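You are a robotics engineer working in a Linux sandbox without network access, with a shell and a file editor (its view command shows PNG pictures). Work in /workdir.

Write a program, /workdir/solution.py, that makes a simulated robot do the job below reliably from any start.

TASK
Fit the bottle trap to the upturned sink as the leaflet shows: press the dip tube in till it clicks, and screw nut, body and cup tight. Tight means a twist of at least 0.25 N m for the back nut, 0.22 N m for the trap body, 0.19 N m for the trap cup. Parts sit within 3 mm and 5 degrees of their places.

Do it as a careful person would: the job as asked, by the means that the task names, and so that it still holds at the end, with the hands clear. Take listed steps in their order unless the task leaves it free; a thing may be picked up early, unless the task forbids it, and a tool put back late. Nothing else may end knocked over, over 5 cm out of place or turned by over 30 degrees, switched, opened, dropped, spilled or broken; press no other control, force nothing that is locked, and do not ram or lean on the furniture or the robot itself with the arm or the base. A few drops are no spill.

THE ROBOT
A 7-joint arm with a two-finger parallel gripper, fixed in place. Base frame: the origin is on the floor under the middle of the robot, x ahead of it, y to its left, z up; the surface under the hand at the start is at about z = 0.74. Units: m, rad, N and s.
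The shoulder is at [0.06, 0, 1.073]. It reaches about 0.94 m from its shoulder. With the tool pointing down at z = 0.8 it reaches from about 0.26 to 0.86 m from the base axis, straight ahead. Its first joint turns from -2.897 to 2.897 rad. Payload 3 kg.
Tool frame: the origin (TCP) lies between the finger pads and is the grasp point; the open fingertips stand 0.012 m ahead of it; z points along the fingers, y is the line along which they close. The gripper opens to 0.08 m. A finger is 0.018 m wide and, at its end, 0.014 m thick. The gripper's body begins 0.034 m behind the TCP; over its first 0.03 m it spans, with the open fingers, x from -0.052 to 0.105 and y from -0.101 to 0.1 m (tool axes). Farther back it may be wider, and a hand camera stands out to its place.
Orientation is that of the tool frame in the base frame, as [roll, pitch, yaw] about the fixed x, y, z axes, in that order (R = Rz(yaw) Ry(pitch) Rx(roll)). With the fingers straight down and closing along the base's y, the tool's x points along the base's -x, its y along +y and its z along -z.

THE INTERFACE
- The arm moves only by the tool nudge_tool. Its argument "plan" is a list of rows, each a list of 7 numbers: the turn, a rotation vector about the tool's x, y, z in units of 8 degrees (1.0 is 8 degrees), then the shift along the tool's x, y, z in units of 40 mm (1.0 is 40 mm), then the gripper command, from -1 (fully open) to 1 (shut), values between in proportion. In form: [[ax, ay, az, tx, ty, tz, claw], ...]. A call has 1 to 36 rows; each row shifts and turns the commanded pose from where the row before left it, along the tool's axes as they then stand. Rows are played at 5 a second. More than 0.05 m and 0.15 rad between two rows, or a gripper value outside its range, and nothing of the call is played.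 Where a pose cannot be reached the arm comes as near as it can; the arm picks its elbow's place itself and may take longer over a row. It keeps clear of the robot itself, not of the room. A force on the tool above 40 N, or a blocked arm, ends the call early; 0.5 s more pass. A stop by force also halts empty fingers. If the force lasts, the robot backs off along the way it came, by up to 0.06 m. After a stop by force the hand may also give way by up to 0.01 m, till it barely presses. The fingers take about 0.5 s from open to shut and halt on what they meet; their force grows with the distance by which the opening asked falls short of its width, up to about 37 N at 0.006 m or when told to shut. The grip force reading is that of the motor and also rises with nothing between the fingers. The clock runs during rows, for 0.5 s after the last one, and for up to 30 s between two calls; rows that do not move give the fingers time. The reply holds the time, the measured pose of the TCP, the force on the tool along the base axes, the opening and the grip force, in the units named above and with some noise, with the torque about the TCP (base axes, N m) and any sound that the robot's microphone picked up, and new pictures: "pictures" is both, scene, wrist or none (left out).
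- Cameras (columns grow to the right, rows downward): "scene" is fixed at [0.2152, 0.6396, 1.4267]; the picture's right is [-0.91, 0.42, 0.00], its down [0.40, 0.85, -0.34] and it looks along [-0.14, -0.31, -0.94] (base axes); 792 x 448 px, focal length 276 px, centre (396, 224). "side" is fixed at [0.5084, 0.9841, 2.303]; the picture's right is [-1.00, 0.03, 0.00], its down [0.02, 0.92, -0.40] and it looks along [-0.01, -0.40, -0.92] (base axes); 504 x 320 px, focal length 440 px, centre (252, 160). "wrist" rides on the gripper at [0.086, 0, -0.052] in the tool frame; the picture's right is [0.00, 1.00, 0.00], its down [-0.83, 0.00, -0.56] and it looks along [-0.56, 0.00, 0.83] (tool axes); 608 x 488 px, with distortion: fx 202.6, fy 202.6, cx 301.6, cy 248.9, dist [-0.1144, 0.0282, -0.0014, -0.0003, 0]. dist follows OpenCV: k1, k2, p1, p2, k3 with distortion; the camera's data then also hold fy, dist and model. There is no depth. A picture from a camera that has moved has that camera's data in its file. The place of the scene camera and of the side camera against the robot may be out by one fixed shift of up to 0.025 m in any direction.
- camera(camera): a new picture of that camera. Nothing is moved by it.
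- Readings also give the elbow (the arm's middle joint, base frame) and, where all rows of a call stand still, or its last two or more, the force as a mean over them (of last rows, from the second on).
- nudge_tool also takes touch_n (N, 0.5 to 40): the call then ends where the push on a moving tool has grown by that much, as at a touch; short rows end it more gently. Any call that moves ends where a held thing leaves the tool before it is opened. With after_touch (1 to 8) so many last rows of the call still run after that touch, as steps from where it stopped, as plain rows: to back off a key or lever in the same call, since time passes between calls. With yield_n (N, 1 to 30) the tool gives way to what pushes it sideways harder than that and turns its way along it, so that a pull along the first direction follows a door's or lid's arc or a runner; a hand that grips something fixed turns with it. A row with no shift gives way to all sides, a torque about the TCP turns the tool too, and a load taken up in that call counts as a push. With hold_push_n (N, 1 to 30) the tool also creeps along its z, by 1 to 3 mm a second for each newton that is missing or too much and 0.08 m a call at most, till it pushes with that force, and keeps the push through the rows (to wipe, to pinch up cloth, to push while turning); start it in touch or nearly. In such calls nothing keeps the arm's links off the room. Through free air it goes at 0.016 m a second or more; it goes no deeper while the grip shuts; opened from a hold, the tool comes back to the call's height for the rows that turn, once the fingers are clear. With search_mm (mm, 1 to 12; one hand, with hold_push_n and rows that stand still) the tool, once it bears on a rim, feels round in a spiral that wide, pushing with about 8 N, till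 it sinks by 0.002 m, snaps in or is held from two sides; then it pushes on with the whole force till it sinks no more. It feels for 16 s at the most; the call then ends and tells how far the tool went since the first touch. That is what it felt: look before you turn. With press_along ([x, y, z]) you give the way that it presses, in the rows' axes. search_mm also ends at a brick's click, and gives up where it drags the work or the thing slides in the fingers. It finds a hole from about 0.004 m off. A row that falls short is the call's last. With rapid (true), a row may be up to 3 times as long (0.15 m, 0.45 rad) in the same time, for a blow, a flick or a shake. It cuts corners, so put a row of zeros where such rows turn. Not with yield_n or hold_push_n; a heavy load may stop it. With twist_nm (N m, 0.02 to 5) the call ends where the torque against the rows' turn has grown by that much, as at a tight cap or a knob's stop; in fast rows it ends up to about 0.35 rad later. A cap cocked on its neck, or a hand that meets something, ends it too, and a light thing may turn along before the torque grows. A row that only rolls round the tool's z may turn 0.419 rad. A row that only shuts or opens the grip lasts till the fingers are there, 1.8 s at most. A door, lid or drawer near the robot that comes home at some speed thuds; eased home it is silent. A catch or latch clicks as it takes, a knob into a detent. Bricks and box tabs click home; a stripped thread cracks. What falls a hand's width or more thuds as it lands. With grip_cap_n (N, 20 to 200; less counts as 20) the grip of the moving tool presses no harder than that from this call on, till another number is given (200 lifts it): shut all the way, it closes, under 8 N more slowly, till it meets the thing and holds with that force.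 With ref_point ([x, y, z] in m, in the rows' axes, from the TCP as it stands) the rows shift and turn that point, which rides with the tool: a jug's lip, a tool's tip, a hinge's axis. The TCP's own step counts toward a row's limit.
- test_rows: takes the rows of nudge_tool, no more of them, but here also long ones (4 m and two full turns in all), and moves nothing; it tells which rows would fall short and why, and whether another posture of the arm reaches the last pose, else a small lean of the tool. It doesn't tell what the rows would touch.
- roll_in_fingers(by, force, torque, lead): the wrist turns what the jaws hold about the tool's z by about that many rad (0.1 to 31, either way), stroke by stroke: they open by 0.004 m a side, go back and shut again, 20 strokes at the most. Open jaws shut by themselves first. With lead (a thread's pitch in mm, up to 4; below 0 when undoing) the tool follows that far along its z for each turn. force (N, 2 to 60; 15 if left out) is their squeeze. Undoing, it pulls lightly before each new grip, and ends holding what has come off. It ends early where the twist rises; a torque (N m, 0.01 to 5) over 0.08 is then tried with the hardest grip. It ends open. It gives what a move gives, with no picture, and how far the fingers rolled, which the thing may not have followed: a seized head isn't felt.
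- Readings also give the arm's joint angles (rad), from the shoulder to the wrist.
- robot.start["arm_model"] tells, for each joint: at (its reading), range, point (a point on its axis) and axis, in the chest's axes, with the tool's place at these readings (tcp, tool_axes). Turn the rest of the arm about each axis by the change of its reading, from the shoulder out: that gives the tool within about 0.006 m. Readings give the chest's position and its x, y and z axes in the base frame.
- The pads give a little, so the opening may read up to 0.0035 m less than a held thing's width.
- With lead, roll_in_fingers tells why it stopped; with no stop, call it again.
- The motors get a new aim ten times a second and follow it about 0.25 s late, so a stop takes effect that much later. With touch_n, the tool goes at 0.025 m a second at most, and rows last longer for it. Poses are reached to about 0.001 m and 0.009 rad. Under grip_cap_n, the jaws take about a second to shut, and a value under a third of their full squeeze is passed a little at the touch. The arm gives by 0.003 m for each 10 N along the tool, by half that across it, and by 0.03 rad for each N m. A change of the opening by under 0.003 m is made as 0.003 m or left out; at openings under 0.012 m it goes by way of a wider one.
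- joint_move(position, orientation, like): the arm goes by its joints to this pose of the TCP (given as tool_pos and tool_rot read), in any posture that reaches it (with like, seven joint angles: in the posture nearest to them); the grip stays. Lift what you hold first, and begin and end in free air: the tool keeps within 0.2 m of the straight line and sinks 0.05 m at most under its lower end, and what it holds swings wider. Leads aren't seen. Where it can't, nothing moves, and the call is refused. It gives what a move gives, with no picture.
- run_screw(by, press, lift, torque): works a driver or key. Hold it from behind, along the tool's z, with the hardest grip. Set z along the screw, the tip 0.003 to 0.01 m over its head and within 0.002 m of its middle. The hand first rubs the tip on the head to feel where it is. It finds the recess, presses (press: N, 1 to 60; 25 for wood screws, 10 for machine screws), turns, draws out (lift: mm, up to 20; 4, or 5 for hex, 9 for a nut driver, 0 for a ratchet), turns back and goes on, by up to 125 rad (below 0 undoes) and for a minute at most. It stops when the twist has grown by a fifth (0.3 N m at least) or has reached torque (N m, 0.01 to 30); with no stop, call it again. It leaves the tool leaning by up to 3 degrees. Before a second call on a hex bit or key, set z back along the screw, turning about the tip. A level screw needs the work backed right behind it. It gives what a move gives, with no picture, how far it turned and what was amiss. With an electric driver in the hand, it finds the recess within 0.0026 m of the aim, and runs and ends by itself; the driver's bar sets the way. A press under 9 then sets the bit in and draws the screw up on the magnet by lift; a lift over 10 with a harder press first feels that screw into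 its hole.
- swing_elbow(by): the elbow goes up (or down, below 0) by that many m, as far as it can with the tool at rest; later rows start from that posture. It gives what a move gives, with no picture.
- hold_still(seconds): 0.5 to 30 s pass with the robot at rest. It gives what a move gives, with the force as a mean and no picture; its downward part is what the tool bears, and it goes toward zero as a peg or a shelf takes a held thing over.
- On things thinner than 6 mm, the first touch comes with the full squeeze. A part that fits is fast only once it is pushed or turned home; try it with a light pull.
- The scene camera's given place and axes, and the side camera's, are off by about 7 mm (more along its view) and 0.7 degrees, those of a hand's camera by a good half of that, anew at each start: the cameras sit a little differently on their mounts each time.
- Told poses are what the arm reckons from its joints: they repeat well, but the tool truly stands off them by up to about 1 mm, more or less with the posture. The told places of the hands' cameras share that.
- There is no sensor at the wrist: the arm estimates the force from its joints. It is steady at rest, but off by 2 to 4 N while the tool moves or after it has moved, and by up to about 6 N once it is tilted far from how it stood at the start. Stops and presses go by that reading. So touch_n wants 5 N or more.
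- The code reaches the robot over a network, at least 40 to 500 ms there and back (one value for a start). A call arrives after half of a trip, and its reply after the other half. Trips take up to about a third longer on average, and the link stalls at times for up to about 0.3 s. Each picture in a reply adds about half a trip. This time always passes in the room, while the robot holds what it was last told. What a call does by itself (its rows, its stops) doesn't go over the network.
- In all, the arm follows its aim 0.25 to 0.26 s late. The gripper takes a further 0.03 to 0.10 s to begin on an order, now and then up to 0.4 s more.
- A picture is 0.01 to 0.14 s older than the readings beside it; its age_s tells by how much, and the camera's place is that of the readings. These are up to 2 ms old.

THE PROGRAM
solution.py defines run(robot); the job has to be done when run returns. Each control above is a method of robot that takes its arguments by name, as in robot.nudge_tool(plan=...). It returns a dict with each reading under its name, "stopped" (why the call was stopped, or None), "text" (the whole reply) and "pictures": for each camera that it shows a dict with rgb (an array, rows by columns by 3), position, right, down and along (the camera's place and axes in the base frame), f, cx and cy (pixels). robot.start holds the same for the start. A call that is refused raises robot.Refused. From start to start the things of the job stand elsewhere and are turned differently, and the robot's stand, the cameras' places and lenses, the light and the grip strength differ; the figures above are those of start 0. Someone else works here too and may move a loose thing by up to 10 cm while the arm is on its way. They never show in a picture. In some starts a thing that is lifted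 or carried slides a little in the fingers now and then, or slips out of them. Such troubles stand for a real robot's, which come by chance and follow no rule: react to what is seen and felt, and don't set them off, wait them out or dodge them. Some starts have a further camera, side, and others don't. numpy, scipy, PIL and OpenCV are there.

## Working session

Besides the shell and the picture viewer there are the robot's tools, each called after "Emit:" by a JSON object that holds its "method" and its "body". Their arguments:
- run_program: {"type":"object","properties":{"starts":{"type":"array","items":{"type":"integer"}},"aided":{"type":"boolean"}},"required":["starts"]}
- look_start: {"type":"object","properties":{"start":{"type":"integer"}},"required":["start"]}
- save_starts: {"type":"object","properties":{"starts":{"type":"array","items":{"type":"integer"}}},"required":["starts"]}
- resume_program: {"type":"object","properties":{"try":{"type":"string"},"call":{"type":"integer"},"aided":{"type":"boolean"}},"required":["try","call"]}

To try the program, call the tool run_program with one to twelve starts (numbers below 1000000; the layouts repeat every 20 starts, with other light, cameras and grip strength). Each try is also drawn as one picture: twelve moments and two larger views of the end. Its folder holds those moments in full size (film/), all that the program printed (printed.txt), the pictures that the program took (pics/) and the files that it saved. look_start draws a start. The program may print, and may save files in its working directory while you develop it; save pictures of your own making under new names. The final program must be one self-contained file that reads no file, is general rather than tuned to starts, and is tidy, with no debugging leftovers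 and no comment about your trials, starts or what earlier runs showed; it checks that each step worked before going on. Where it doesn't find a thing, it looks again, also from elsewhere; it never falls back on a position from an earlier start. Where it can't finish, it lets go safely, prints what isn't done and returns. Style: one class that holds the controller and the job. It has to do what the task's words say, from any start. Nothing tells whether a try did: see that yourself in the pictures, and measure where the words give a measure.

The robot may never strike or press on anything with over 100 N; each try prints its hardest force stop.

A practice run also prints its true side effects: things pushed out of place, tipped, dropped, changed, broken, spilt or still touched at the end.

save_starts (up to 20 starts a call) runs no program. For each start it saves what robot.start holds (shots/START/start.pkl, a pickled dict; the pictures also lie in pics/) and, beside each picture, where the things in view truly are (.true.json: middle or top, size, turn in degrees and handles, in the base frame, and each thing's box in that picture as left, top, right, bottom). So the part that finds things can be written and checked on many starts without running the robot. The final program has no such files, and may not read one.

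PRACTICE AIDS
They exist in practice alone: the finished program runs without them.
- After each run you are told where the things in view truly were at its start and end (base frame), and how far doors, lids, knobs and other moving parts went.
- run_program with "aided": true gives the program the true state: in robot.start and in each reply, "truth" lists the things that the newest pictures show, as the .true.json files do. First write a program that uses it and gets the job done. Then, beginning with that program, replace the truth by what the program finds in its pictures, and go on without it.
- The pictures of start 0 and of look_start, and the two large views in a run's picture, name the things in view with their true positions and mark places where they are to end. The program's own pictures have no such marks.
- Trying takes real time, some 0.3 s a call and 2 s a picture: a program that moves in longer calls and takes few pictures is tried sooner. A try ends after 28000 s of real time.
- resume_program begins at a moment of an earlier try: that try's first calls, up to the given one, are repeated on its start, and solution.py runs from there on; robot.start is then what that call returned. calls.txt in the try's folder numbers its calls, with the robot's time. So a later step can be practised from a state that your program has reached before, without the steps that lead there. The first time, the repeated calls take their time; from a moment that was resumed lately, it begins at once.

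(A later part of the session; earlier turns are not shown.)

```bash
cd /workdir; cat src/10_head.py src/20_init.py src/30_pictures.py
```

```text
"""Fits the bottle trap to the upturned sink, guided by the wrist camera and by touch."""
from functools import lru_cache
from itertools import product
from types import SimpleNamespace

import cv2
import numpy as np
from scipy import ndimage
from scipy.spatial.transform import Rotation

MM = 0.001
DEG = np.pi / 180
X, Y, Z = np.eye(3)
TABLE = 0.74
BOARD = 0.752

# Turned parts: closed (radius, height) outlines in mm, the way up in which they are fitted.
OUTLINES = {
    'sink': [(0, 0), (130, 0), (130, 2.6), (115.9, 3), (107.8, 47), (103.7, 59.1), (97.8, 67), (90, 74.5), (75, 80), (45, 84),
             (37, 88), (21, 88), (21, 132.8), (19.8, 134), (16.1, 134), (16.1, 90), (0, 90)],
    'seal': [(23.2, 0), (27.6, 0), (29, 1.5), (29, 3.5), (27.6, 5), (23.2, 5), (21.8, 3.5), (21.8, 1.5)],
    'washer': [(21.7, 0), (28, 0), (28, 3.5), (21.7, 3.5)],
    'nut': [(21.2, 0), (28, 0), (28, 2), (24, 2), (24, 14), (21.2, 14)],
    'gasket': [(11.5, 0), (15.5, 0), (16, 7.5), (20, 7.5), (20, 11), (11.5, 11)],
    'body': [(21.5, 0), (26.8, 0), (27.5, 1), (27.5, 20), (26.8, 21), (22.5, 21), (22.5, 26), (26.2, 32), (26.2, 79),
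             (28.3, 79), (28.3, 82.5), (22.8, 82.5), (22.8, 95), (21.9, 96), (18.7, 96), (18.7, 45), (13.7, 45),
             (13.7, 26), (10, 26), (10, 17), (21.5, 17)],
    'tube': [(10.5, 0), (11.7, 0), (12.6, 2), (12.6, 98), (10.5, 98)],
    'cup': [(23, 0), (29, 0), (29, 21), (27.2, 21), (27.2, 43.5), (25.7, 48.5), (21, 51.5), (16, 53), (0, 53), (0, 50),
            (17, 50), (23, 45)],
}
HEXAGON = [(19, 2), (25.5, 2), (25.5, 14), (19, 14)]
OUTLET = [(13, 20), (16, 20), (16, 39), (20.5, 39), (20.5, 55), (16, 55), (16, 45), (13, 45)]
OUTLET_HEIGHT = 56 * MM
PARTS = ('seal', 'washer', 'nut', 'gasket', 'body', 'tube', 'cup')
RINGS = PARTS[:4]
BOARDS = ('ring board', 'peg board')

# How far a fit may shift and turn a thing that stands on a level.
SLIDING = (0.01, 0.01, 1e-5, 1e-5, 1e-5, 1e-5)
SWIVELLING = (0.01, 0.01, 1e-5, 1e-5, 1e-5, 0.1)

# The agreement with the pictures from which a thing counts as seen, and from which there is no need to look on.
SURE = {'sink': 0.45, 'seal': 0.5, 'washer': 0.5, 'nut': 0.45, 'gasket': 0.5, 'body': 0.3, 'tube': 0.28, 'cup': 0.35}
CLEAR = {'seal': 0.66, 'washer': 0.66, 'nut': 0.6, 'gasket': 0.66, 'body': 0.4, 'tube': 0.41, 'cup': 0.52}

# Lightness, red and blue tint of each thing (log units), how much these vary, and the radius (mm) of its patch.
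LOOKS = {
    'sink': ((-1.6, 0, 0), (0.5, 0.2, 0.2), 12),
    'seal': ((-0.9, 0, 0), (0.3, 0.1, 0.1), 24),
    'washer': ((-0.35, -0.24, 0.35), (0.4, 0.15, 0.18), 24),
    'nut': ((-0.3, 0.17, -0.5), (0.6, 0.12, 0.13), 24),
    'gasket': ((-0.5, 0.75, -0.07), (0.4, 0.25, 0.15), 16),
    'body': ((0.35, -0.01, -0.02), (0.2, 0.07, 0.07), 26),
    'tube': ((-0.2, -0.04, 0.04), (0.18, 0.05, 0.045), 13),
    'cup': ((0.35, -0.01, -0.02), (0.2, 0.07, 0.07), 22),
}

# Width at the grip, opening asked to hold it, and how low on the part the fingers may reach (mm, best first).
GRIPS = {
    'seal': (8.5, 0, (-2.5, 0.8)),
    'washer': (56, 50, (-3.5, -1.5, 0.8)),
    'nut': (51, 0, (6.5,)),
    'gasket': (40, 0, (4,)),
    'body': (45.6, 0, (85.5,)),
    'tube': (26, 0, (75,)),
    'cup': (54.6, 0, (25,)),
}

# Height of each part's bottom over the table (mm): where it meets a rim, where it has found its way, and at home.
HEIGHTS = {
    'seal': (134, 134, 88),
    'washer': (134, 98, 93),
    'nut': (134, 106, 97),
    'gasket': (134, 132.5, 127),
    'body': (138, 130, 121),
    'tube': (217, 149, 147),
    'cup': (217, 212.5, 202.5),
}

# How far off the axis (mm), how tilted (degrees) and how high (mm) a part may be and still be on its way home.
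STARTED = {'seal': (11, 60, 170), 'washer': (11, 60, 170), 'nut': (3, 8, 132), 'gasket': (8, 40, 140),
           'body': (3, 8, 136), 'tube': (4, 8, 159), 'cup': (3, 8, 215)}
SEAL_WALL = 24.5 * MM
LAID_ON = ('seal', 'gasket')
THREADED = ('nut', 'body', 'cup')
STROKE = 4 * np.pi / 3
APPROACH = 36 * MM
STILL = (np.zeros(3), np.zeros(3))

# Balls that hold the wrist (tool x and z from the flange, radius) and the forearm (aside, back, radius).
WRIST_BALLS = ((0, -0.02, 0.066), (0, -0.07, 0.066), (0, -0.13, 0.07), (0.055, -0.025, 0.04), (-0.055, -0.025, 0.04))
FOREARM_BALLS = ((0, 0, 0.07), (0.045, 0, 0.07), (0.09, 0, 0.075), (0.085, 0.07, 0.065), (0.075, 0.13, 0.062),
                 (0.04, 0.19, 0.075), (0, 0.25, 0.075))

# Height and width (mm) at which a lying part may be taken square to its axis.
ACROSS = {
    'nut': ((7, 51), (-1.5, 54)),
    'gasket': ((5.5, 40), (-4.5, 40)),
    'body': ((92.7, 45.6), (10.5, 55)),
    'tube': [(height, 26) for height in (49, 36, 62, 23, 75, 10, 88)],
    'cup': ((33, 54.6), (10.5, 58)),
}

# Slants (degrees from the part's axis) of the grasps by which a part is fitted, and of those that stand it up.
FITTING_SLANTS = {'body': (0,), 'cup': (0,), 'tube': (-63, -68, -58, -73, -53, -48)}
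RING_SLANTS = (0, 10, -10, 20, -20, 30, -30)
SKEWS = (0, 20, -20, 35, -35, 50, -50)
RIGHTING_SLANTS = (58, -58, 52, -52, 64, -64, 46, -46, 40, -40, 30, -30, 20, -20, 10, -10)
SIDE_SLANTS = {'across': (90, 80, 100, 70, 110, 60, 120, 50, 130, 140), 'upturned': (180, 170, 160, 150)}


def unit(v):
    return v / np.maximum(np.linalg.norm(v, axis=-1, keepdims=True), 1e-12)


def turn(vector):
    return Rotation.from_rotvec(vector).as_matrix()


def turn_of(R):
    return Rotation.from_matrix(R).as_rotvec()


def axes(z, x):
    """The rotation with the given z axis and its x axis as near as may be to x."""
    z = unit(np.asarray(z, float))
    x = unit(x - z * (z @ x))
    return np.column_stack([x, np.cross(z, x), z])


def pose(p=(0, 0, 0), R=np.eye(3)):
    T = np.eye(4)
    T[:3, :3], T[:3, 3] = R, p
    return T


def shifted(T, by):
    return pose(T[:3, 3] + by, T[:3, :3])


def place(T, points):
    return points @ T[:3, :3].T + T[:3, 3]


def local(T, points):
    return (points - T[:3, 3]) @ T[:3, :3]


def heading(angle):
    return np.array([np.cos(angle), np.sin(angle), 0.0])


def bearing(v):
    return np.arctan2(v[1], v[0])


def tilt_of(T):
    return np.arccos(np.clip(T[2, 2], -1, 1))


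def level_grid(half, step):
    line = np.arange(-half, half + step / 2, step)
    return np.stack(np.broadcast_arrays(line, line[:, None], 0), -1).reshape(-1, 3)


def sample(image, uv):
    """Interpolated values of an image at an array of (column, row) places."""
    flat = uv.reshape(-1, 2).astype(np.float32)
    rows = np.resize(flat, (-(-len(flat) // 1000), 1000, 2))
    values = cv2.remap(image, rows, None, cv2.INTER_LINEAR)
    return values.reshape((-1,) + image.shape[2:])[:len(flat)].reshape(uv.shape[:-1] + image.shape[2:])


def lathe(outline, facets=48, frame=np.eye(4)):
    """A solid turned from an outline: its edges (point, tangent, two normals), skin points and distance function."""
    corners = np.array(outline, float) * MM
    sides = np.roll(corners, -1, 0) - corners
    normals = unit(sides[:, ::-1] * [1, -1])
    pitch = 2 * np.pi / facets
    cell = 0.25 * MM if corners.max() < 0.11 else 0.5 * MM
    pad = 10 * MM
    low, high = np.array([-pad, corners[:, 1].min() - pad]), corners.max(0) + pad
    inside = np.zeros(np.ceil((high - low) / cell).astype(int)[::-1] + 1, np.uint8)
    for mirror in (1, -1):
        cv2.fillPoly(inside, [np.round((corners * [mirror, 1] - low) / cell).astype(np.int32)], 1)
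    table = (ndimage.distance_transform_edt(1 - inside) - ndimage.distance_transform_edt(inside) + inside) * cell

    def spin(rz, angle):
        return np.stack(np.broadcast_arrays(rz[0] * np.cos(angle), rz[0] * np.sin(angle), rz[1]), -1)

    def distance(points):
        p = local(frame, points)
        r = np.hypot(p[..., 0], p[..., 1])
        if facets < 12:
            r = r * np.cos((np.arctan2(p[..., 1], p[..., 0]) + pitch / 2) % pitch - pitch / 2)
        rc, zc = np.minimum(r, high[0]), np.clip(p[..., 2], low[1], high[1])
        beyond = np.hypot(r - rc, p[..., 2] - zc)
        near = table[((zc - low[1]) / cell + 0.5).astype(int), ((rc - low[0]) / cell + 0.5).astype(int)]
        return np.where(beyond > 0, np.hypot(r - rc + pad * (r > rc), np.abs(p[..., 2] - zc) + pad * (p[..., 2] != zc)),
                        near).clip(near)

    edges, skin = [], []
    seams = (np.arange(facets) + 0.5) * pitch
    for corner, side, normal, before in zip(corners, sides, normals, np.roll(normals, 1, 0)):
        if corner[0] > 0:
            count = 24 if corners[:, 0].max() < 0.015 else 48 if corner[0] < 0.1 else 144
            around = (np.arange(count) + 0.5) * 2 * np.pi / count
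            facing = np.round(around / pitch) * pitch if facets < 12 else around
            edges.append(np.stack([spin((corner[0] / np.cos(around - facing), corner[1]), around),
                                   spin((1, 0), facing + np.pi / 2), spin(before, facing), spin(normal, facing)], 1))
        count = int(np.ceil(np.linalg.norm(side) / (3.5 * MM)))
        for k in range(count):
            r, z = corner + side * (k + 0.5) / count
            if r > 0:
                points = spin((r / np.cos(pitch / 2), z), seams)
                skin.append(points)
                if abs(side[1]) > 1.9 * MM:
                    edges.append(np.stack([points, spin(unit(side), seams), spin(normal, seams - pitch / 2),
                                           spin(normal, seams + pitch / 2)], 1))
    edges = np.concatenate(edges) @ frame[:3, :3].T
    edges[:, 0] += frame[:3, 3]
    return SimpleNamespace(edges=edges, skin=place(frame, np.concatenate(skin)), distance=distance)


def block(low, high, frame=np.eye(4), spacing=8 * MM):
    """A box between two corners given in mm, described like a turned solid."""
    low, high = np.array(low) * MM, np.array(high) * MM
    centre, half = (low + high) / 2, (high - low) / 2

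    def distance(points):
        q = np.abs(local(frame, points) - centre) - half
        return np.linalg.norm(np.maximum(q, 0), axis=-1) + np.minimum(q.max(-1), 0)

    edges = []
    for i in range(3):
        t, u, v = np.roll(np.eye(3), -i, 0)
        count = int(np.ceil(2 * half[i] / spacing))
        edges += [[centre + half * (t * ((2 * k + 1) / count - 1) + a * u + b * v), t, a * u, b * v]
                  for a in (-1, 1) for b in (-1, 1) for k in range(count)]
    edges = np.array(edges) @ frame[:3, :3].T
    edges[:, 0] += frame[:3, 3]
    grid = np.stack(np.meshgrid(*[np.linspace(-1, 1, int(np.ceil(2 * h / spacing)) + 1) for h in half]), -1)
    skin = centre + half * grid[np.abs(grid).max(-1) == 1]
    return SimpleNamespace(edges=edges, skin=place(frame, skin), distance=distance)


def union(*solids):
    """Several solids as one shape, with the ball that holds it."""
    def distance(points):
        return np.min([solid.distance(points) for solid in solids], 0)

    edges = np.concatenate([solid.edges for solid in solids])
    skin = np.concatenate([solid.skin for solid in solids])
    centre = (skin.min(0) + skin.max(0)) / 2
    return SimpleNamespace(edges=edges[distance(edges[:, 0]) > -0.6 * MM], skin=skin[distance(skin) > -0.6 * MM],
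                           distance=distance, centre=centre, radius=np.linalg.norm(skin - centre, axis=1).max())


def squashed(shape, across):
    """A rubber part as the fingers make it: narrower along y."""
    scale = np.array([1, across, 1])
    edges = np.concatenate([shape.edges[:, :1] * scale, unit(shape.edges[:, 1:2] * scale),
                            unit(shape.edges[:, 2:] / scale)], 1)
    return SimpleNamespace(edges=edges, skin=shape.skin * scale, distance=lambda p: shape.distance(p / scale),
                           centre=shape.centre, radius=shape.radius)


def build_shapes():
    solids = {name: [lathe(outline)] for name, outline in OUTLINES.items()}
    solids['nut'].append(lathe(HEXAGON, facets=6))
    solids['body'].append(lathe(OUTLET, frame=pose(OUTLET_HEIGHT * Z, axes(X, Y))))
    board = block((-130, -145, 0), (130, 145, 12))
    solids['board'] = [board]
    solids['rails'] = [block((x - 4, -20, 12), (x + 4, 50, 20)) for x in (-73, -37, 37, 73)]
    solids['ring board'] = [board] + solids['rails']
    solids['peg board'] = [board, lathe([(0, 12), (9, 12), (9, 42), (0, 42)], frame=pose((-0.07, 0.11, 0)))]
    card = block((-210, 0, 0), (210, 2, 305), pose(-96 * MM * Y, turn(-30 * DEG * X)), 15 * MM)
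    prop = block((-205, 40, 0), (205, 97, 180), spacing=20 * MM)
    prop.edges = prop.edges[:0]
    solids['leaflet'] = [card, prop]
    return {name: union(*parts) for name, parts in solids.items()}


@lru_cache(maxsize=64)
def hand_skin(opening):
    """Points on the hand in the tool frame, and the room that each needs."""
    outline = np.array([(12, -18), (0, -10), (0, 12), (14, 12), (14, -2), (25, -18), (25, -34)])
    side = np.concatenate([np.linspace(a, b, int(np.linalg.norm(b - a) / 4) + 1, endpoint=False)
                           for a, b in zip(outline, outline[1:])]) * MM
    fingers = np.array([(x * MM, way * (opening / 2 + y), z)
                        for way in (-1, 1) for x in (-9, -4.5, 0, 4.5, 9) for y, z in side])
    return np.concatenate([fingers, PALM]), np.r_[np.zeros(len(fingers)), np.full(len(PALM), 3 * MM)]


PROBES = [radius * MM * heading(2 * np.pi * k / count)
          for radius, count in ((0, 1), (0.9, 6), (1.8, 10), (2.7, 12)) for k in range(count)]
TUBE_FLIP = pose(98 * MM * Z, turn(np.pi * Y))
PALM = np.concatenate([block(low, high, spacing=14 * MM).skin for low, high in (
    ((-23, -102, -54), (23, 102, -34)), ((-33, -104, -125), (33, 104, -54)), ((-53, -25, -100), (-33, 25, -44)),
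    ((64, -23, -85), (106, 23, -34)), ((33, -12, -110), (64, 12, -60)))])



class TrapFitter:
    """The controller (pictures, arm and hand) and the job."""

    def __init__(self, robot):
        self.robot = robot
        self.reading = robot.start
        self.sounds = ''
        self.aim = self.tool
        self.opening = self.reading['opening']
        self.shapes = build_shapes()
        self.things = {}
        self.stacked = []
        self.fast = set()
        self.done = []
        self.knocks = 0
        self.held = None
        self.load = None
        self.span = 0
        self.tried = []
        self.overview = []
        self.chamfers = [None, None]

        camera = robot.start['pictures']['wrist']
        eye = pose(camera['position'], axes(camera['along'], np.array(camera['right'])))
        self.told_mount = np.linalg.inv(self.tool) @ eye
        self.mount = self.told_mount.copy()

        arm, chest = robot.start['arm_model'], np.array(robot.start['chest position'])
        self.joint_zero = np.array(arm['at'])
        self.joint_low, self.joint_high = np.array(arm['range']).T
        self.joint_points, self.joint_axes = arm['point'] + chest, unit(np.array(arm['axis']))
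        self.tool_zero = pose(arm['tcp'] + chest, Rotation.from_matrix(np.array(arm['tool_axes']).T).as_matrix())

    @property
    def tool(self):
        return pose(self.reading['tool_pos'], Rotation.from_euler('xyz', self.reading['tool_rot']).as_matrix())

    @property
    def joints(self):
        return np.array(self.reading['joint angles'])
    # ------------------------------------------------------------------ pictures

    def develop(self, picture):
        """A wrist picture as lightness and two tints (the grey palm being neutral), with the run of its edges."""
        level = picture['rgb'].astype(np.float32) + 12
        split = np.array([[1 / 3, 1, 0], [1 / 3, -1, -1], [1 / 3, 0, 1]], np.float32)
        tint, plain = np.log(level) @ split, level @ split
        smooth = np.dstack([cv2.GaussianBlur(plain[..., 0], (0, 0), 0.6), 1.5 * cv2.GaussianBlur(plain[..., 1:], (0, 0), 1.0)])
        around = cv2.GaussianBlur(plain[..., 0], (0, 0), 10)[..., None]
        du, dv = (cv2.Scharr(smooth, -1, i, 1 - i) / 32 / around for i in (1, 0))
        power = (du * du + dv * dv).sum(-1)
        floor = max(6 * float(np.median(power)), 1e-4)
        grain = np.dstack([(du * du - dv * dv).sum(-1), 2 * (du * dv).sum(-1)]) / (power + floor)[..., None]
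        palm = np.median(tint[-40:, 150:-150].reshape(-1, 3), 0)
        tint -= [np.median(tint[:-130, :, 0]), palm[1], palm[2]]
        return SimpleNamespace(tool=self.tool, opening=self.reading['opening'],
                               tint=cv2.GaussianBlur(tint, (0, 0), 0.9), warmth=level[..., 0] - level[..., 2],
                               slopes=np.dstack([du, dv]), floor=np.sqrt(floor),
                               grain=grain, haze=cv2.GaussianBlur(grain, (0, 0), 1.5),
                               lens={key: picture[key] for key in ('f', 'fy', 'cx', 'cy', 'dist')})

    def project(self, view, points):
        p = local(view.tool @ self.mount, points)
        depth = np.maximum(p[..., 2], 1e-3)
        x, y = np.clip(p[..., 0] / depth, -9, 9), np.clip(p[..., 1] / depth, -9, 9)
        k1, k2, p1, p2, k3 = view.lens['dist']
        r2 = x * x + y * y
        gain = 1 + r2 * (k1 + r2 * (k2 + r2 * k3))
        return np.stack([view.lens['cx'] + view.lens['f'] * (x * gain + 2 * p1 * x * y + p2 * (r2 + 2 * x * x)),
                         view.lens['cy'] + view.lens['fy'] * (y * gain + p1 * (r2 + 2 * y * y) + 2 * p2 * x * y)], -1)

    def in_sight(self, view, points):
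        """Which points lie within the picture and are not behind the palm or a finger."""
        uv = self.project(view, points)
        seen = (uv > 6).all(-1) & (uv < np.array(view.tint.shape[1::-1]) - 7).all(-1)
        p, eye = local(view.tool, points), self.mount[:3, 3]
        for x in (11 * MM, 0, -11 * MM):
            share = (eye[0] - x) / np.maximum(eye[0] - p[..., 0], 1e-6)
            hit = eye + (p - eye) * share[..., None]
            out, z = np.abs(hit[..., 1]) - view.opening / 2, hit[..., 2]
            finger = (z < 14 * MM) & (out > -1.5 * MM) & (out < np.interp(z, (-0.018, 0), (0.028, 0.016)))
            seen &= ~((share < 1) & (finger | (z < -26 * MM)))
        return seen

    def gap(self, points, names, within=np.inf, floor=TABLE):
        """The distance of points from the table and from the named things, exact up to `within`."""
        gap = points[..., 2] - floor
        for name in names:
            shape, p = self.shapes[name], local(self.things[name], points)
            near = np.linalg.norm(p - shape.centre, axis=-1) < shape.radius + within
            if near.any():
                gap[near] = np.minimum(gap[near], shape.distance(p[near]))
        return gap

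    def others(self, *names):
        return [name for name in self.things if name not in names]

    def unhidden(self, view, points, hiders, margin=0):
        """Which points are not behind the named things, nor within a margin of them."""
        if not hiders:
            return np.ones(len(points), bool)
        sight = unit((view.tool @ self.mount)[:3, 3] - points)
        rays = points[:, None] + sight[:, None] * np.arange(2, 100, 3)[:, None] * MM
        return self.gap(rays, hiders, margin, -1).min(1) > margin

    def contour(self, view, name, T, hiders=()):
        """The visible outline and creases of a thing at pose T.

        Returns points, tangents, whether each is outline, and how many there would be with nothing in the way.
        """
        shape, eye = self.shapes[name], (view.tool @ self.mount)[:3, 3]
        edges = shape.edges
        sight = unit(local(T, eye) - edges[:, 0])
        first, second = (edges[:, 2] * sight).sum(1), (edges[:, 3] * sight).sum(1)
        outline = first * second < 0
        keep = outline | ((first > 0) & (second > 0) & ((edges[:, 2] * edges[:, 3]).sum(1) < 0.6))
        edges, sight, outline = edges[keep], sight[keep], outline[keep]
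        reach = np.linspace(0.05, 1, 28) ** 1.7 * min(2 * shape.radius, 0.12)
        rays = (edges[:, 0] + 0.3 * MM * (edges[:, 2] + edges[:, 3]))[:, None] + sight[:, None] * reach[:, None]
        points = place(T, edges[:, 0])
        clear = shape.distance(rays).min(1) > -0.1 * MM
        margin = 3 * MM * (name == 'sink' or name in self.done)
        keep = clear & self.in_sight(view, points) & self.unhidden(view, points, hiders, margin)
        return points[keep], edges[keep, 1] @ T[:3, :3].T, outline[keep], clear.sum()

    def trace(self, view, points, tangents):
        """Where contour points fall in a picture, and the contour's normals there."""
        uv = self.project(view, points)
        along = unit(self.project(view, points + 0.1 * MM * tangents) - uv)
        return uv, along[..., ::-1] * [1, -1]

    def agreement(self, grain, uv, normals):
        """From -1 to 1 for each contour point: how well an edge of the picture runs along it."""
        value = sample(grain, uv)
        return (value[..., 0] * (normals[..., 0] ** 2 - normals[..., 1] ** 2)
                + value[..., 1] * 2 * normals[..., 0] * normals[..., 1])

    def score(self, name, T, views, hiders=(), showing=0.75):
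        """The mean agreement of a thing's contour with the pictures, less where under a given share of it shows."""
        total = seen = whole = 0
        for view in views:
            points, tangents, _, count = self.contour(view, name, T, hiders)
            seen, whole = seen + len(points), whole + count
            if len(points):
                total += self.agreement(view.grain, *self.trace(view, points, tangents)).sum()
        return total / max(seen, showing * whole, 30)

    def edge_offsets(self, view, points, tangents, spread):
        """Seeks the picture's edge across each contour point.

        Returns the way (px per m) in which the point moves across its contour, the edge's offset (px) and a weight.
        """
        uv, normals = self.trace(view, points, tangents)
        across = unit(np.cross(points - (view.tool @ self.mount)[:3, 3], tangents))
        gain = ((self.project(view, points + 0.1 * MM * across) - uv) * normals).sum(1) / (0.1 * MM)
        steps = np.arange(-np.ceil(4 * spread) - 1, np.ceil(4 * spread) + 2) / 2
        line = uv[:, None] + normals[:, None] * steps[:, None]
        du, dv = sample(view.slopes[..., :3], line), sample(view.slopes[..., 3:], line)
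        nu, nv = normals[:, 0, None, None], normals[:, 1, None, None]
        slope = np.linalg.norm(du * nu + dv * nv, axis=-1)
        clean = np.maximum(slope ** 2 - ((du * nv - dv * nu) ** 2).sum(-1), 0)
        left, mid, right = slope[:, :-2], slope[:, 1:-1], slope[:, 2:]
        strength = clean[:, 1:-1] / (mid ** 2 + 2 * view.floor ** 2) * ((mid >= left) & (mid > right))
        rows, best = np.arange(len(uv)), np.argmax(strength * np.sqrt(mid) * np.exp(-0.5 * (steps[1:-1] / spread) ** 2), 1)
        left, mid, right = left[rows, best], mid[rows, best], right[rows, best]
        offset = steps[1:-1][best] + np.clip(0.25 * (right - left) / (2 * mid - left - right + 1e-9), -0.25, 0.25)
        return across * gain[:, None], offset, strength[rows, best]

    def snugness(self, name, T, views, hiders=()):
        """The share of a fitted thing's contour that lies on an edge to within a fraction of a pixel."""
        shares = [0.0]
        for view in views:
            points, tangents, _, _ = self.contour(view, name, T, hiders)
            if len(points):
                _, offset, weight = self.edge_offsets(view, points, tangents, 1.5)
                shares.extend(weight * np.exp(-0.5 * (offset / 0.4) ** 2))
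        return np.mean(shares)

    def fit(self, name, T, views, leeway, hiders=(), spreads=(4, 3, 2, 1.5, 1, 1), calibrate=False):
        """Draws a thing's pose onto the pictures' edges. leeway: how far it may shift and turn along x, y, z."""
        start, centre = T, self.shapes[name].centre
        prior = 1 / np.r_[leeway, [5 * MM] * 3, [0.4 * DEG] * 3][:12 if calibrate else 6]
        for spread in spreads:
            pivot, rows, offsets, weights = place(T, centre), [], [], []
            for view in views:
                points, tangents, outline, _ = self.contour(view, name, T, hiders)
                if len(points):
                    way, offset, weight = self.edge_offsets(view, points, tangents, spread)
                    eye = view.tool @ self.mount
                    rows.append(np.hstack([way, np.cross(points - pivot, way), -way @ eye[:3, :3],
                                           -np.cross(points - eye[:3, 3], way) @ eye[:3, :3]])[:, :len(prior)])
                    offsets.append(offset)
                    weights.append(weight * np.where(outline, 1, 0.6))
            if not rows:
                break
            rows, offsets, weights = np.concatenate(rows), np.concatenate(offsets), np.concatenate(weights)
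            drift = np.linalg.inv(self.told_mount) @ self.mount
            moved = np.r_[pivot - place(start, centre), turn_of(T[:3, :3] @ start[:3, :3].T),
                          drift[:3, 3], turn_of(drift[:3, :3])][:len(prior)]
            step = np.zeros(len(prior))
            for scale in (1.5, 1, 0.7, 0.5, 0.5):
                w = weights / (1 + ((offsets - rows @ step) / (scale * spread)) ** 2) ** 2
                step = np.linalg.solve((rows.T * w) @ rows + np.diag(prior ** 2), (rows.T * w) @ offsets - prior ** 2 * moved)
            R = turn(step[3:6]) @ T[:3, :3]
            T = pose(pivot + step[:3] - R @ centre, R)
            if calibrate:
                self.mount = self.mount @ pose(step[6:9], turn(step[9:]))
        return T
```

```bash
cd /workdir; cat src/40_finding.py src/50_arm.py
```

```text
    # ------------------------------------------------------------------ finding things

    def chart(self, views, centre, half, height):
        """The pictures' tints laid onto a level plane around a centre, known things left out."""
        line = np.arange(-half, half, 3 * MM)
        cells = np.stack(np.broadcast_arrays(centre[0] + line, centre[1] + line[:, None], height), -1)
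        total, count = np.zeros(cells.shape, np.float32), np.zeros(cells.shape[:2], np.float32)
        for view in views:
            free = np.ones(view.tint.shape[:2], np.float32)
            for name in self.others(*BOARDS):
                skin = place(self.things[name], self.shapes[name].skin[::3])
                skin = skin[local(view.tool @ self.mount, skin)[:, 2] > 0.02]
                if len(skin):
                    outline = np.clip(self.project(view, skin), -300, 900).astype(np.int32)
                    cv2.fillConvexPoly(free, cv2.convexHull(outline), 0)
            uv = self.project(view, cells)
            weight = sample(free, uv) * self.in_sight(view, cells)
            weight /= (np.linalg.norm(cells - (view.tool @ self.mount)[:3, 3], axis=-1) / 0.3) ** 6
            total += sample(view.tint, uv) * weight[..., None]
            count += weight
        return cells, total / np.maximum(count, 1e-9)[..., None], count > 1e-9

    @staticmethod
    def likeness(name, tint):
        usual, spread, _ = LOOKS[name]
        return np.exp(-0.5 * (((tint - usual) / spread) ** 2).sum(-1))

    def patches(self, name, views, centre, half):
        """Places that have the colour of a thing, the likeliest first."""
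        height = TABLE + 134 * MM if name == 'sink' else BOARD + min(self.shapes[name].centre[2], 20 * MM)
        cells, tint, seen = self.chart(views, centre, half, height)
        grey = np.clip(tint[..., 0] * 60 + 128, 0, 255).astype(np.uint8)
        tint[..., 0] -= (cv2.medianBlur(grey, 51) - 128.0) / 60 * (name != 'sink')
        like, size = self.likeness(name, tint) * seen, LOOKS[name][2] / 3
        like = ndimage.gaussian_filter(like, 0.8 * size) - 0.7 * ndimage.gaussian_filter(like, 2.2 * size)
        peaks = (like == ndimage.maximum_filter(like, 15)) & (like > 0.02)
        return cells[peaks][np.argsort(-like[peaks])]

    @staticmethod
    def attitudes(name):
        """The ways in which a part may be turned at rest, in groups."""
        def spun(R, count, span=2 * np.pi):
            return [turn(Z * span * k / count) @ R for k in range(count)]

        def leaning(ways, *angles):
            return [turn(heading(k * np.pi / 6) * angle * DEG) @ R for angle in angles for k in range(12) for R in ways]

        upright, flipped, lying = np.eye(3), turn(np.pi * X), turn(np.pi / 2 * X)
        if name == 'nut':
            level = [spun(R, 3, np.pi / 3) for R in (upright, flipped)]
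            return [ways + leaning(ways, 20) for ways in level] + [leaning(level[0][::2], 50, 75, 102, 130)]
        if name == 'gasket':
            return [[R] + leaning([R], 22) for R in (upright, flipped)] + [leaning([upright], 50, 75, 105, 130)]
        if name == 'body':
            return [spun(lying, 30) + spun(lying.T, 30), spun(upright, 18) + spun(flipped, 12)]
        if name == 'tube':
            return [spun(lying, 24, np.pi) + [upright], leaning([upright], 78, 60)]
        if name == 'cup':
            return [[R] + leaning([R], 12) for R in (upright, flipped)] + [spun(lying, 18)]
        return [[upright] + leaning([upright], 15), leaning([upright], 35, 55, 75)]

    def resting(self, name, R, spot):
        """The pose of a thing that is turned by R and has been let down onto the table, a board or the sink at a spot."""
        shape = self.shapes[name]
        T = pose(spot * [1, 1, 0] - R @ shape.centre * [1, 1, 0], R)
        skin = place(T, shape.skin[::3])
        support = np.full(len(skin), TABLE)
        for board in BOARDS:
            support[(np.abs(local(self.things[board], skin)[:, :2]) < (0.128, 0.143)).all(1)] = BOARD
        if np.linalg.norm((spot - self.axis())[:2]) < 0.1:
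            radii, heights = np.array(OUTLINES['sink'][10:2:-1]).T * MM
            support = TABLE + np.interp(np.linalg.norm((skin - self.axis())[:, :2], axis=1), radii, heights)
        return shifted(T, Z * (support - skin[:, 2]).max())

    def sweep(self, name, views, guesses, shifts, hiders=()):
        """Tries each guessed pose at all shifts and returns them at their best places, the best first."""
        found = []
        for T in guesses:
            total = np.zeros(len(shifts))
            for view in views:
                points, tangents, _, count = self.contour(view, name, T, hiders)
                some = np.linspace(0, len(points) - 1, min(len(points), 70)).astype(int)
                if len(points) > max(0.12 * count, 10):
                    _, normals = self.trace(view, points[some], tangents[some])
                    total += self.agreement(view.haze, self.project(view, points[some] + shifts[:, None]), normals).mean(1)
            found.append((total.max(), shifted(T, shifts[total.argmax()])))
        return [T for _, T in sorted(found, key=lambda item: -item[0])]

    def colour_share(self, name, T, views, hiders=()):
        """How much of a part's visible skin has the part's tint."""
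        shape, shares = self.shapes[name], [0.0]
        skin = shape.skin[::max(len(shape.skin) // 300, 1)]
        for view in views:
            sight = unit(local(T, (view.tool @ self.mount)[:3, 3]) - skin)
            rays = skin[:, None] + sight[:, None] * np.geomspace(1.5 * MM, 2 * shape.radius, 16)[:, None]
            points = place(T, skin[shape.distance(rays).min(1) > 0.5 * MM])
            points = points[self.in_sight(view, points) & self.unhidden(view, points, hiders)]
            if len(points) > 10:
                off = (sample(view.tint, self.project(view, points)) - LOOKS[name][0]) / LOOKS[name][1]
                shares.append(np.mean(np.linalg.norm(off * [0.5, 1, 1], axis=1) < 2))
        return max(shares)

    def merit(self, name, T, views, showing=0.75):
        """How well a part at pose T explains the pictures, by edges and colour, and fits among the other things."""
        others = self.others(name, self.held)
        sunk = -self.gap(place(T, self.shapes[name].skin[::5]), others, 0).min()
        return (self.score(name, T, views, others, showing) * min(self.colour_share(name, T, views, others) / 0.6, 1)
                * np.interp(sunk, (4 * MM, 12 * MM), (1, 0.3)))

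    def match(self, name, views, spot, half):
        """The best pose of a loose part near a spot, with its merit."""
        guesses = [self.things[name]] if name in self.things else []
        for group in self.attitudes(name):
            guesses += self.sweep(name, views, [self.resting(name, R, spot) for R in group], level_grid(half, 3 * MM))[:3]
        poses = [self.fit(name, T, views, [6 * MM] * 3 + [0.2] * 3, self.others(name, *BOARDS)) for T in guesses]
        return max(((self.merit(name, T, views), T) for T in poses),
                   key=lambda item: item[0] * self.snugness(name, item[1], views, self.others(name, self.held)))

    def candidates(self, name, views, centre, half):
        """Poses that a loose part may have anywhere in a region, with their merits, the best first."""
        long, found = name in ('body', 'tube'), []
        spots = [(spot, 36 if long else 18) for spot in self.patches(name, views, centre, half)[:12 if long else 5]]
        by_sink = [(self.axis() + radius * MM * heading(2 * np.pi * k / count), reach)
                   for radius, count, reach in ((62, 8, 24), (150, 12, 39)) for k in range(count)]
        for spot, reach in spots + [item for item in by_sink if np.linalg.norm((item[0] - centre)[:2]) < 0.7 * half]:
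            if not 0.28 < np.linalg.norm(spot[:2]) < 1:
                continue
            found.append(self.match(name, views, spot, reach * MM))
            if found[-1][0] > SURE[name] + 0.22:
                break
        return sorted(found, key=lambda item: -item[0])

    def seek(self, name, views, centre, half):
        return next(iter(self.candidates(name, views, centre, half)), (0, None))

    def spot_sink(self, view):
        """The sink's best pose in one picture of the table, found by its dark bore, with its score."""
        best = (0, None)
        for spot in self.patches('sink', [view], view.tool[:3, 3], 0.6)[:8]:
            T = self.sweep('sink', [view], [pose([*spot[:2], TABLE])], level_grid(15 * MM, 3 * MM))[0]
            T = self.fit('sink', T, [view], SLIDING)
            best = max(best, (self.score('sink', T, [view]), T), key=lambda item: item[0])
        return best

    def spot_furniture(self, views):
        """Finds the boards on both sides of the sink, tells them apart by the rails on one, and finds the leaflet."""
        sink, found = self.things['sink'][:3, 3], []
        row = bearing(sink) - np.pi / 2
        for shape, side in (('board', np.pi), ('board', 0), ('leaflet', np.pi / 2)):
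            guesses = [pose(sink + 0.33 * heading(row + side), turn(Z * (row + yaw * DEG))) for yaw in range(-36, 37, 4)]
            poses = [self.fit(shape, T, views, SWIVELLING, ['sink'])
                     for T in self.sweep(shape, views, guesses, level_grid(0.16, 8 * MM))[:6]]
            found.append(max(poses, key=lambda T: self.score(shape, T, views, ['sink'])))
        self.things['leaflet'] = found.pop()
        self.things.update(zip(BOARDS, sorted(found, key=lambda T: -self.score('rails', T, views, ['sink']))))

    # ------------------------------------------------------------------ arm and hand

    def chain(self, postures):
        """The tool's places and axes, and the joints' points and axes, for rows of joint angles."""
        R, t = np.tile(np.eye(3), (len(postures), 1, 1)), np.zeros((len(postures), 3))
        points, ways = [], []
        for point, axis, change in zip(self.joint_points, self.joint_axes, (postures - self.joint_zero).T):
            points.append(R @ point + t)
            ways.append(R @ axis)
            R = R @ turn(change[:, None] * axis)
            t = points[-1] - R @ point
        return R @ self.tool_zero[:3, 3] + t, R @ self.tool_zero[:3, :3], np.stack(points, 1), np.stack(ways, 1)

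    def solve(self, T, postures):
        """Draws rows of joint angles toward a tool pose; returns those that get there."""
        for count in range(44):
            p, R, points, ways = self.chain(postures)
            error = np.hstack([T[:3, 3] - p, 0.3 * turn_of(T[:3, :3] @ R.transpose(0, 2, 1))])
            if np.abs(error).max() < 1e-4:
                break
            J = np.concatenate([np.cross(ways, p[:, None] - points), 0.3 * ways], 2)
            relax = postures * [0, 0, -0.3, 0, -0.1, 0, 0] * (count < 14)
            rest = error - (relax[:, None] @ J)[:, 0]
            step = relax + (J @ np.linalg.solve(J.transpose(0, 2, 1) @ J + 4e-4 * np.eye(6), rest[..., None]))[..., 0]
            step /= np.maximum(np.abs(step).max(1, keepdims=True) / 0.4, 1)
            postures = np.clip(postures + step, np.maximum(self.joint_low + 0.1, [-9, -9, -9, 0.62, -9, -9, -9]),
                               self.joint_high - 0.1)
        return postures[np.linalg.norm(error, axis=1) < 0.5 * MM]

    def strain(self, postures):
        """Small for postures that are far from the joints' ends and have the elbow up."""
        share = (2 * postures - self.joint_low - self.joint_high) / (self.joint_high - self.joint_low)
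        return (share ** 6).sum(-1) + 0.3 * postures[..., 2] ** 2 + 0.05 * postures[..., 4] ** 2

    def within_reach(self, T):
        wrist = place(T, -0.21 * Z)
        return np.linalg.norm(wrist - self.joint_points[1]) < 0.81 and np.linalg.norm(T[:2, 3]) > 0.28

    def posture(self, T, *onward):
        """The easiest joint angles for a tool pose that keep the arm off things, also at poses to follow; or None."""
        if not all(map(self.within_reach, (T, *onward))):
            return None
        facing = bearing(T[:3, 3] - self.joint_points[0])
        postures = self.solve(T, np.array([(facing, 0.5, 0, 1.9, fifth, 0.7, seventh)
                                           for fifth in (-1.2, 0, 1.2) for seventh in (-2.8, -0.8, 1.2)]))
        for q in postures[np.argsort(self.strain(postures))]:
            along = np.concatenate([q[None]] + [self.solve(other, q[None]) for other in onward])
            if len(along) > len(onward) and self.arm_room(along) > 5 * MM:
                return q
        return None

    def effort(self, T, *onward):
        """A cost for the arm's posture at a tool pose; infinite if there is none."""
        q = self.posture(T, *onward)
        return np.inf if q is None else self.strain(q) + max(4 - self.arm_room(q[None]) / 0.02, 0)

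    def arm_room(self, postures):
        """The least gap between the wrist or forearm and the things."""
        _, R, points, ways = self.chain(postures)
        balls = [(points[:, 6] + R @ (x, 0, z), radius) for x, z, radius in WRIST_BALLS]
        balls += [(points[:, 5] + ways[:, 5] * aside - ways[:, 4] * back, radius)
                  for aside, back, radius in FOREARM_BALLS]
        centres, radii = zip(*balls)
        return (self.gap(np.array(centres), self.others(self.held), 0.1).T - radii).min()

    def room(self, T, opening, ignore=(), load=None):
        """The least gap (up to 40 mm) between the things and the hand at a tool pose, with a part in it if given."""
        points, need = hand_skin(opening)
        names = self.others(self.held, *ignore)
        gap = (self.gap(place(T, points), names, 0.045) - need).min()
        if load is not None:
            gap = min(gap, self.gap(place(T @ load, self.shapes[self.held].skin[::5]), names, 0.045).min())
        return min(gap, 0.04)

    def call(self, control, aim, **arguments):
        """Works a control that is to end at a commanded pose; returns whether a stop that was asked for ended it."""
        self.reading = getattr(self.robot, control)(**arguments)
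        self.sounds += str(self.reading.get('heard') or '')
        stop = self.reading['stopped'] or ''
        if 'measured one' in stop:
            aim = self.tool
        elif stop or 'hold_push_n' in arguments:
            way = unit((aim - self.aim)[:3, 3]) if stop else aim[:3, 2]
            aim = shifted(aim, way * (way @ (self.tool - aim)[:3, 3]))
        miss = np.linalg.inv(aim) @ self.tool
        astray = np.linalg.norm(miss[:3, 3]) > 4 * MM or np.linalg.norm(turn_of(miss[:3, :3])) > 0.06
        self.aim = self.tool if astray else aim
        if stop and 'asked' not in stop:
            self.knocks += ('limit' in stop or 'blocked' in stop) and 'hold_push_n' not in arguments
            raise RuntimeError(stop)
        return bool(stop)

    def play(self, steps, **options):
        """Plays (turn, shift) steps in the tool's axes; returns whether a stop that was asked for ended them.

        The arm takes shifts in tenths of a millimetre, so what is rounded off one row goes into the next.
        """
        claw = float(np.clip(1 - self.opening / 0.04, -1, 1))
        for first in range(0, len(steps), 36):
            aim, exact, plan = self.aim, self.aim, []
            for spin, shift in steps[first:first + 36]:
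                exact = exact @ pose(shift, turn(spin))
                shift = np.round(local(aim, exact[:3, 3]), 4)
                aim = aim @ pose(shift, turn(spin))
                plan.append([*(spin / (8 * DEG)).tolist(), *(shift / (40 * MM)).tolist(), claw])
            if self.call('nudge_tool', aim, plan=plan, **options):
                return True
        return False

    def move(self, goal, pace=20 * MM, **options):
        """Moves the tool straight to a pose, by `pace` a row."""
        spin, shift = turn_of(self.aim[:3, :3].T @ goal[:3, :3]), local(self.aim, goal[:3, 3])
        count = int(max(np.linalg.norm(shift) / pace, np.linalg.norm(spin) / 0.14)) + 1
        return self.play([(spin / count, shift / count @ turn(spin * k / count)) for k in range(count)], **options)

    def rise(self, height, pace=20 * MM, **options):
        return self.move(shifted(self.aim, Z * height), pace, **options)

    def withdraw(self, distance=APPROACH):
        self.move(self.aim @ pose(-distance * Z), 8 * MM)

    def roll(self, angle, pace, lead_in=0, **options):
        count = int(abs(angle) / pace) + 1
        return self.play([STILL] * lead_in + [(Z * angle / count, np.zeros(3))] * count, **options)

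    def push(self, *forces):
        """Presses along the tool with each force in turn; a push is also best taken off in this way."""
        for force in forces:
            self.play([STILL] * 7, hold_push_n=force)

    def grip(self, opening):
        self.opening = min(opening, 0.08)
        self.play([STILL])

    def ladder(self, T, q, height):
        """Tool poses with their joint angles, a short step apart, from a pose up to a height or as near as can be."""
        for share, inward in product((1, 0.6, 0.3), (0, 0.25, 0.6)):
            lift = max(height - T[2, 3], 0) * share
            rungs, count = [(T, q)], int(np.ceil(lift / 0.1 - 0.01))
            for _ in range(count):
                above = shifted(rungs[-1][0], lift / count * (Z - inward * heading(bearing(T[:3, 3]))))
                found = self.solve(above, rungs[-1][1][None])
                if not len(found):
                    break
                rungs.append((above, found[0]))
            else:
                return rungs
        return [(T, q)]

    def is_free(self, start, end, hand_room, arm_room):
        """Whether hand and arm keep the given room while the joints go straight from one posture to another."""
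        postures = np.linspace(start, end, int(np.abs(end - start).max() / 0.05) + 3)
        places, turns, _, _ = self.chain(postures)
        return self.arm_room(postures) > arm_room and all(
            self.room(pose(p, R), self.opening, load=self.load) > hand_room for p, R in zip(places, turns))

    def route(self, goal, posture, height):
        """The stations (pose, joint angles) of a way that goes straight up, over at a height and down; or None."""
        stations = self.ladder(self.tool, self.joints, height)[-1:] + self.ladder(goal, posture, height)[::-1]
        leaving, arriving = (min(self.room(T, self.opening, load=self.load) - 3 * MM, 8 * MM) for T in (self.tool, goal))
        lift, qs = (stations[0][0] - self.tool)[:3, 3], [q for _, q in stations]
        free = (self.is_free(qs[0], qs[1], 0.022, 0.01)
                and all(self.is_free(start, end, arriving, 0) for start, end in zip(qs[1:], qs[2:]))
                and all(self.room(shifted(self.tool, lift * share), self.opening, load=self.load) > leaving
                        for share in np.linspace(0, 1, int(lift[2] / 0.02) + 2)))
        return stations if free else None

    def cross(self, goal, *onward):
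        """Goes up, over and down to a tool pose, as low as the things allow; returns whether there was a way."""
        posture = self.posture(goal, *onward)
        if posture is None:
            raise RuntimeError('a pose is out of reach')
        for lifts_left in (2, 1, 0):
            heights = np.arange(min(self.tool[2, 3], goal[2, 3]), 1.25, 0.03)
            stations = next(filter(None, (self.route(goal, posture, height) for height in heights)), None)
            if stations is None:
                return False
            top, expected = stations[0]
            if top[2, 3] < self.tool[2, 3] + 2 * MM:
                break
            self.move(top, 30 * MM)
            if not lifts_left or np.abs(self.joints - expected).max() < 0.25:
                break
        for T, q in stations[1:]:
            self.swing(T, q)
        return True

    def travel(self, goal, *onward):
        """Goes through free air to a tool pose, by way of a high and easy one if need be."""
        facing = bearing(self.tool[:3, 3])
        high = pose(0.45 * heading(facing) + 1.17 * Z, self.downward(facing))
        if not (self.cross(goal, *onward) or self.cross(high) and self.cross(goal, *onward)):
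            raise RuntimeError('there is no free way')

    def swing(self, goal, posture, halvings=3):
        """Goes straight by the joints to a pose and posture, in halves where the whole way is refused."""
        try:
            self.call('joint_move', goal, position=goal[:3, 3].tolist(), like=posture.tolist(),
                      orientation=Rotation.from_matrix(goal[:3, :3]).as_euler('xyz').tolist())
        except self.robot.Refused:
            if not halvings or np.abs(posture - self.joints).max() < 0.2:
                self.move(goal, 30 * MM)
                return
            middle = (self.joints + posture) / 2
            p, R, _, _ = self.chain(middle[None])
            self.swing(pose(p[0], R[0]), middle, halvings - 1)
            self.swing(goal, posture, halvings - 1)
```

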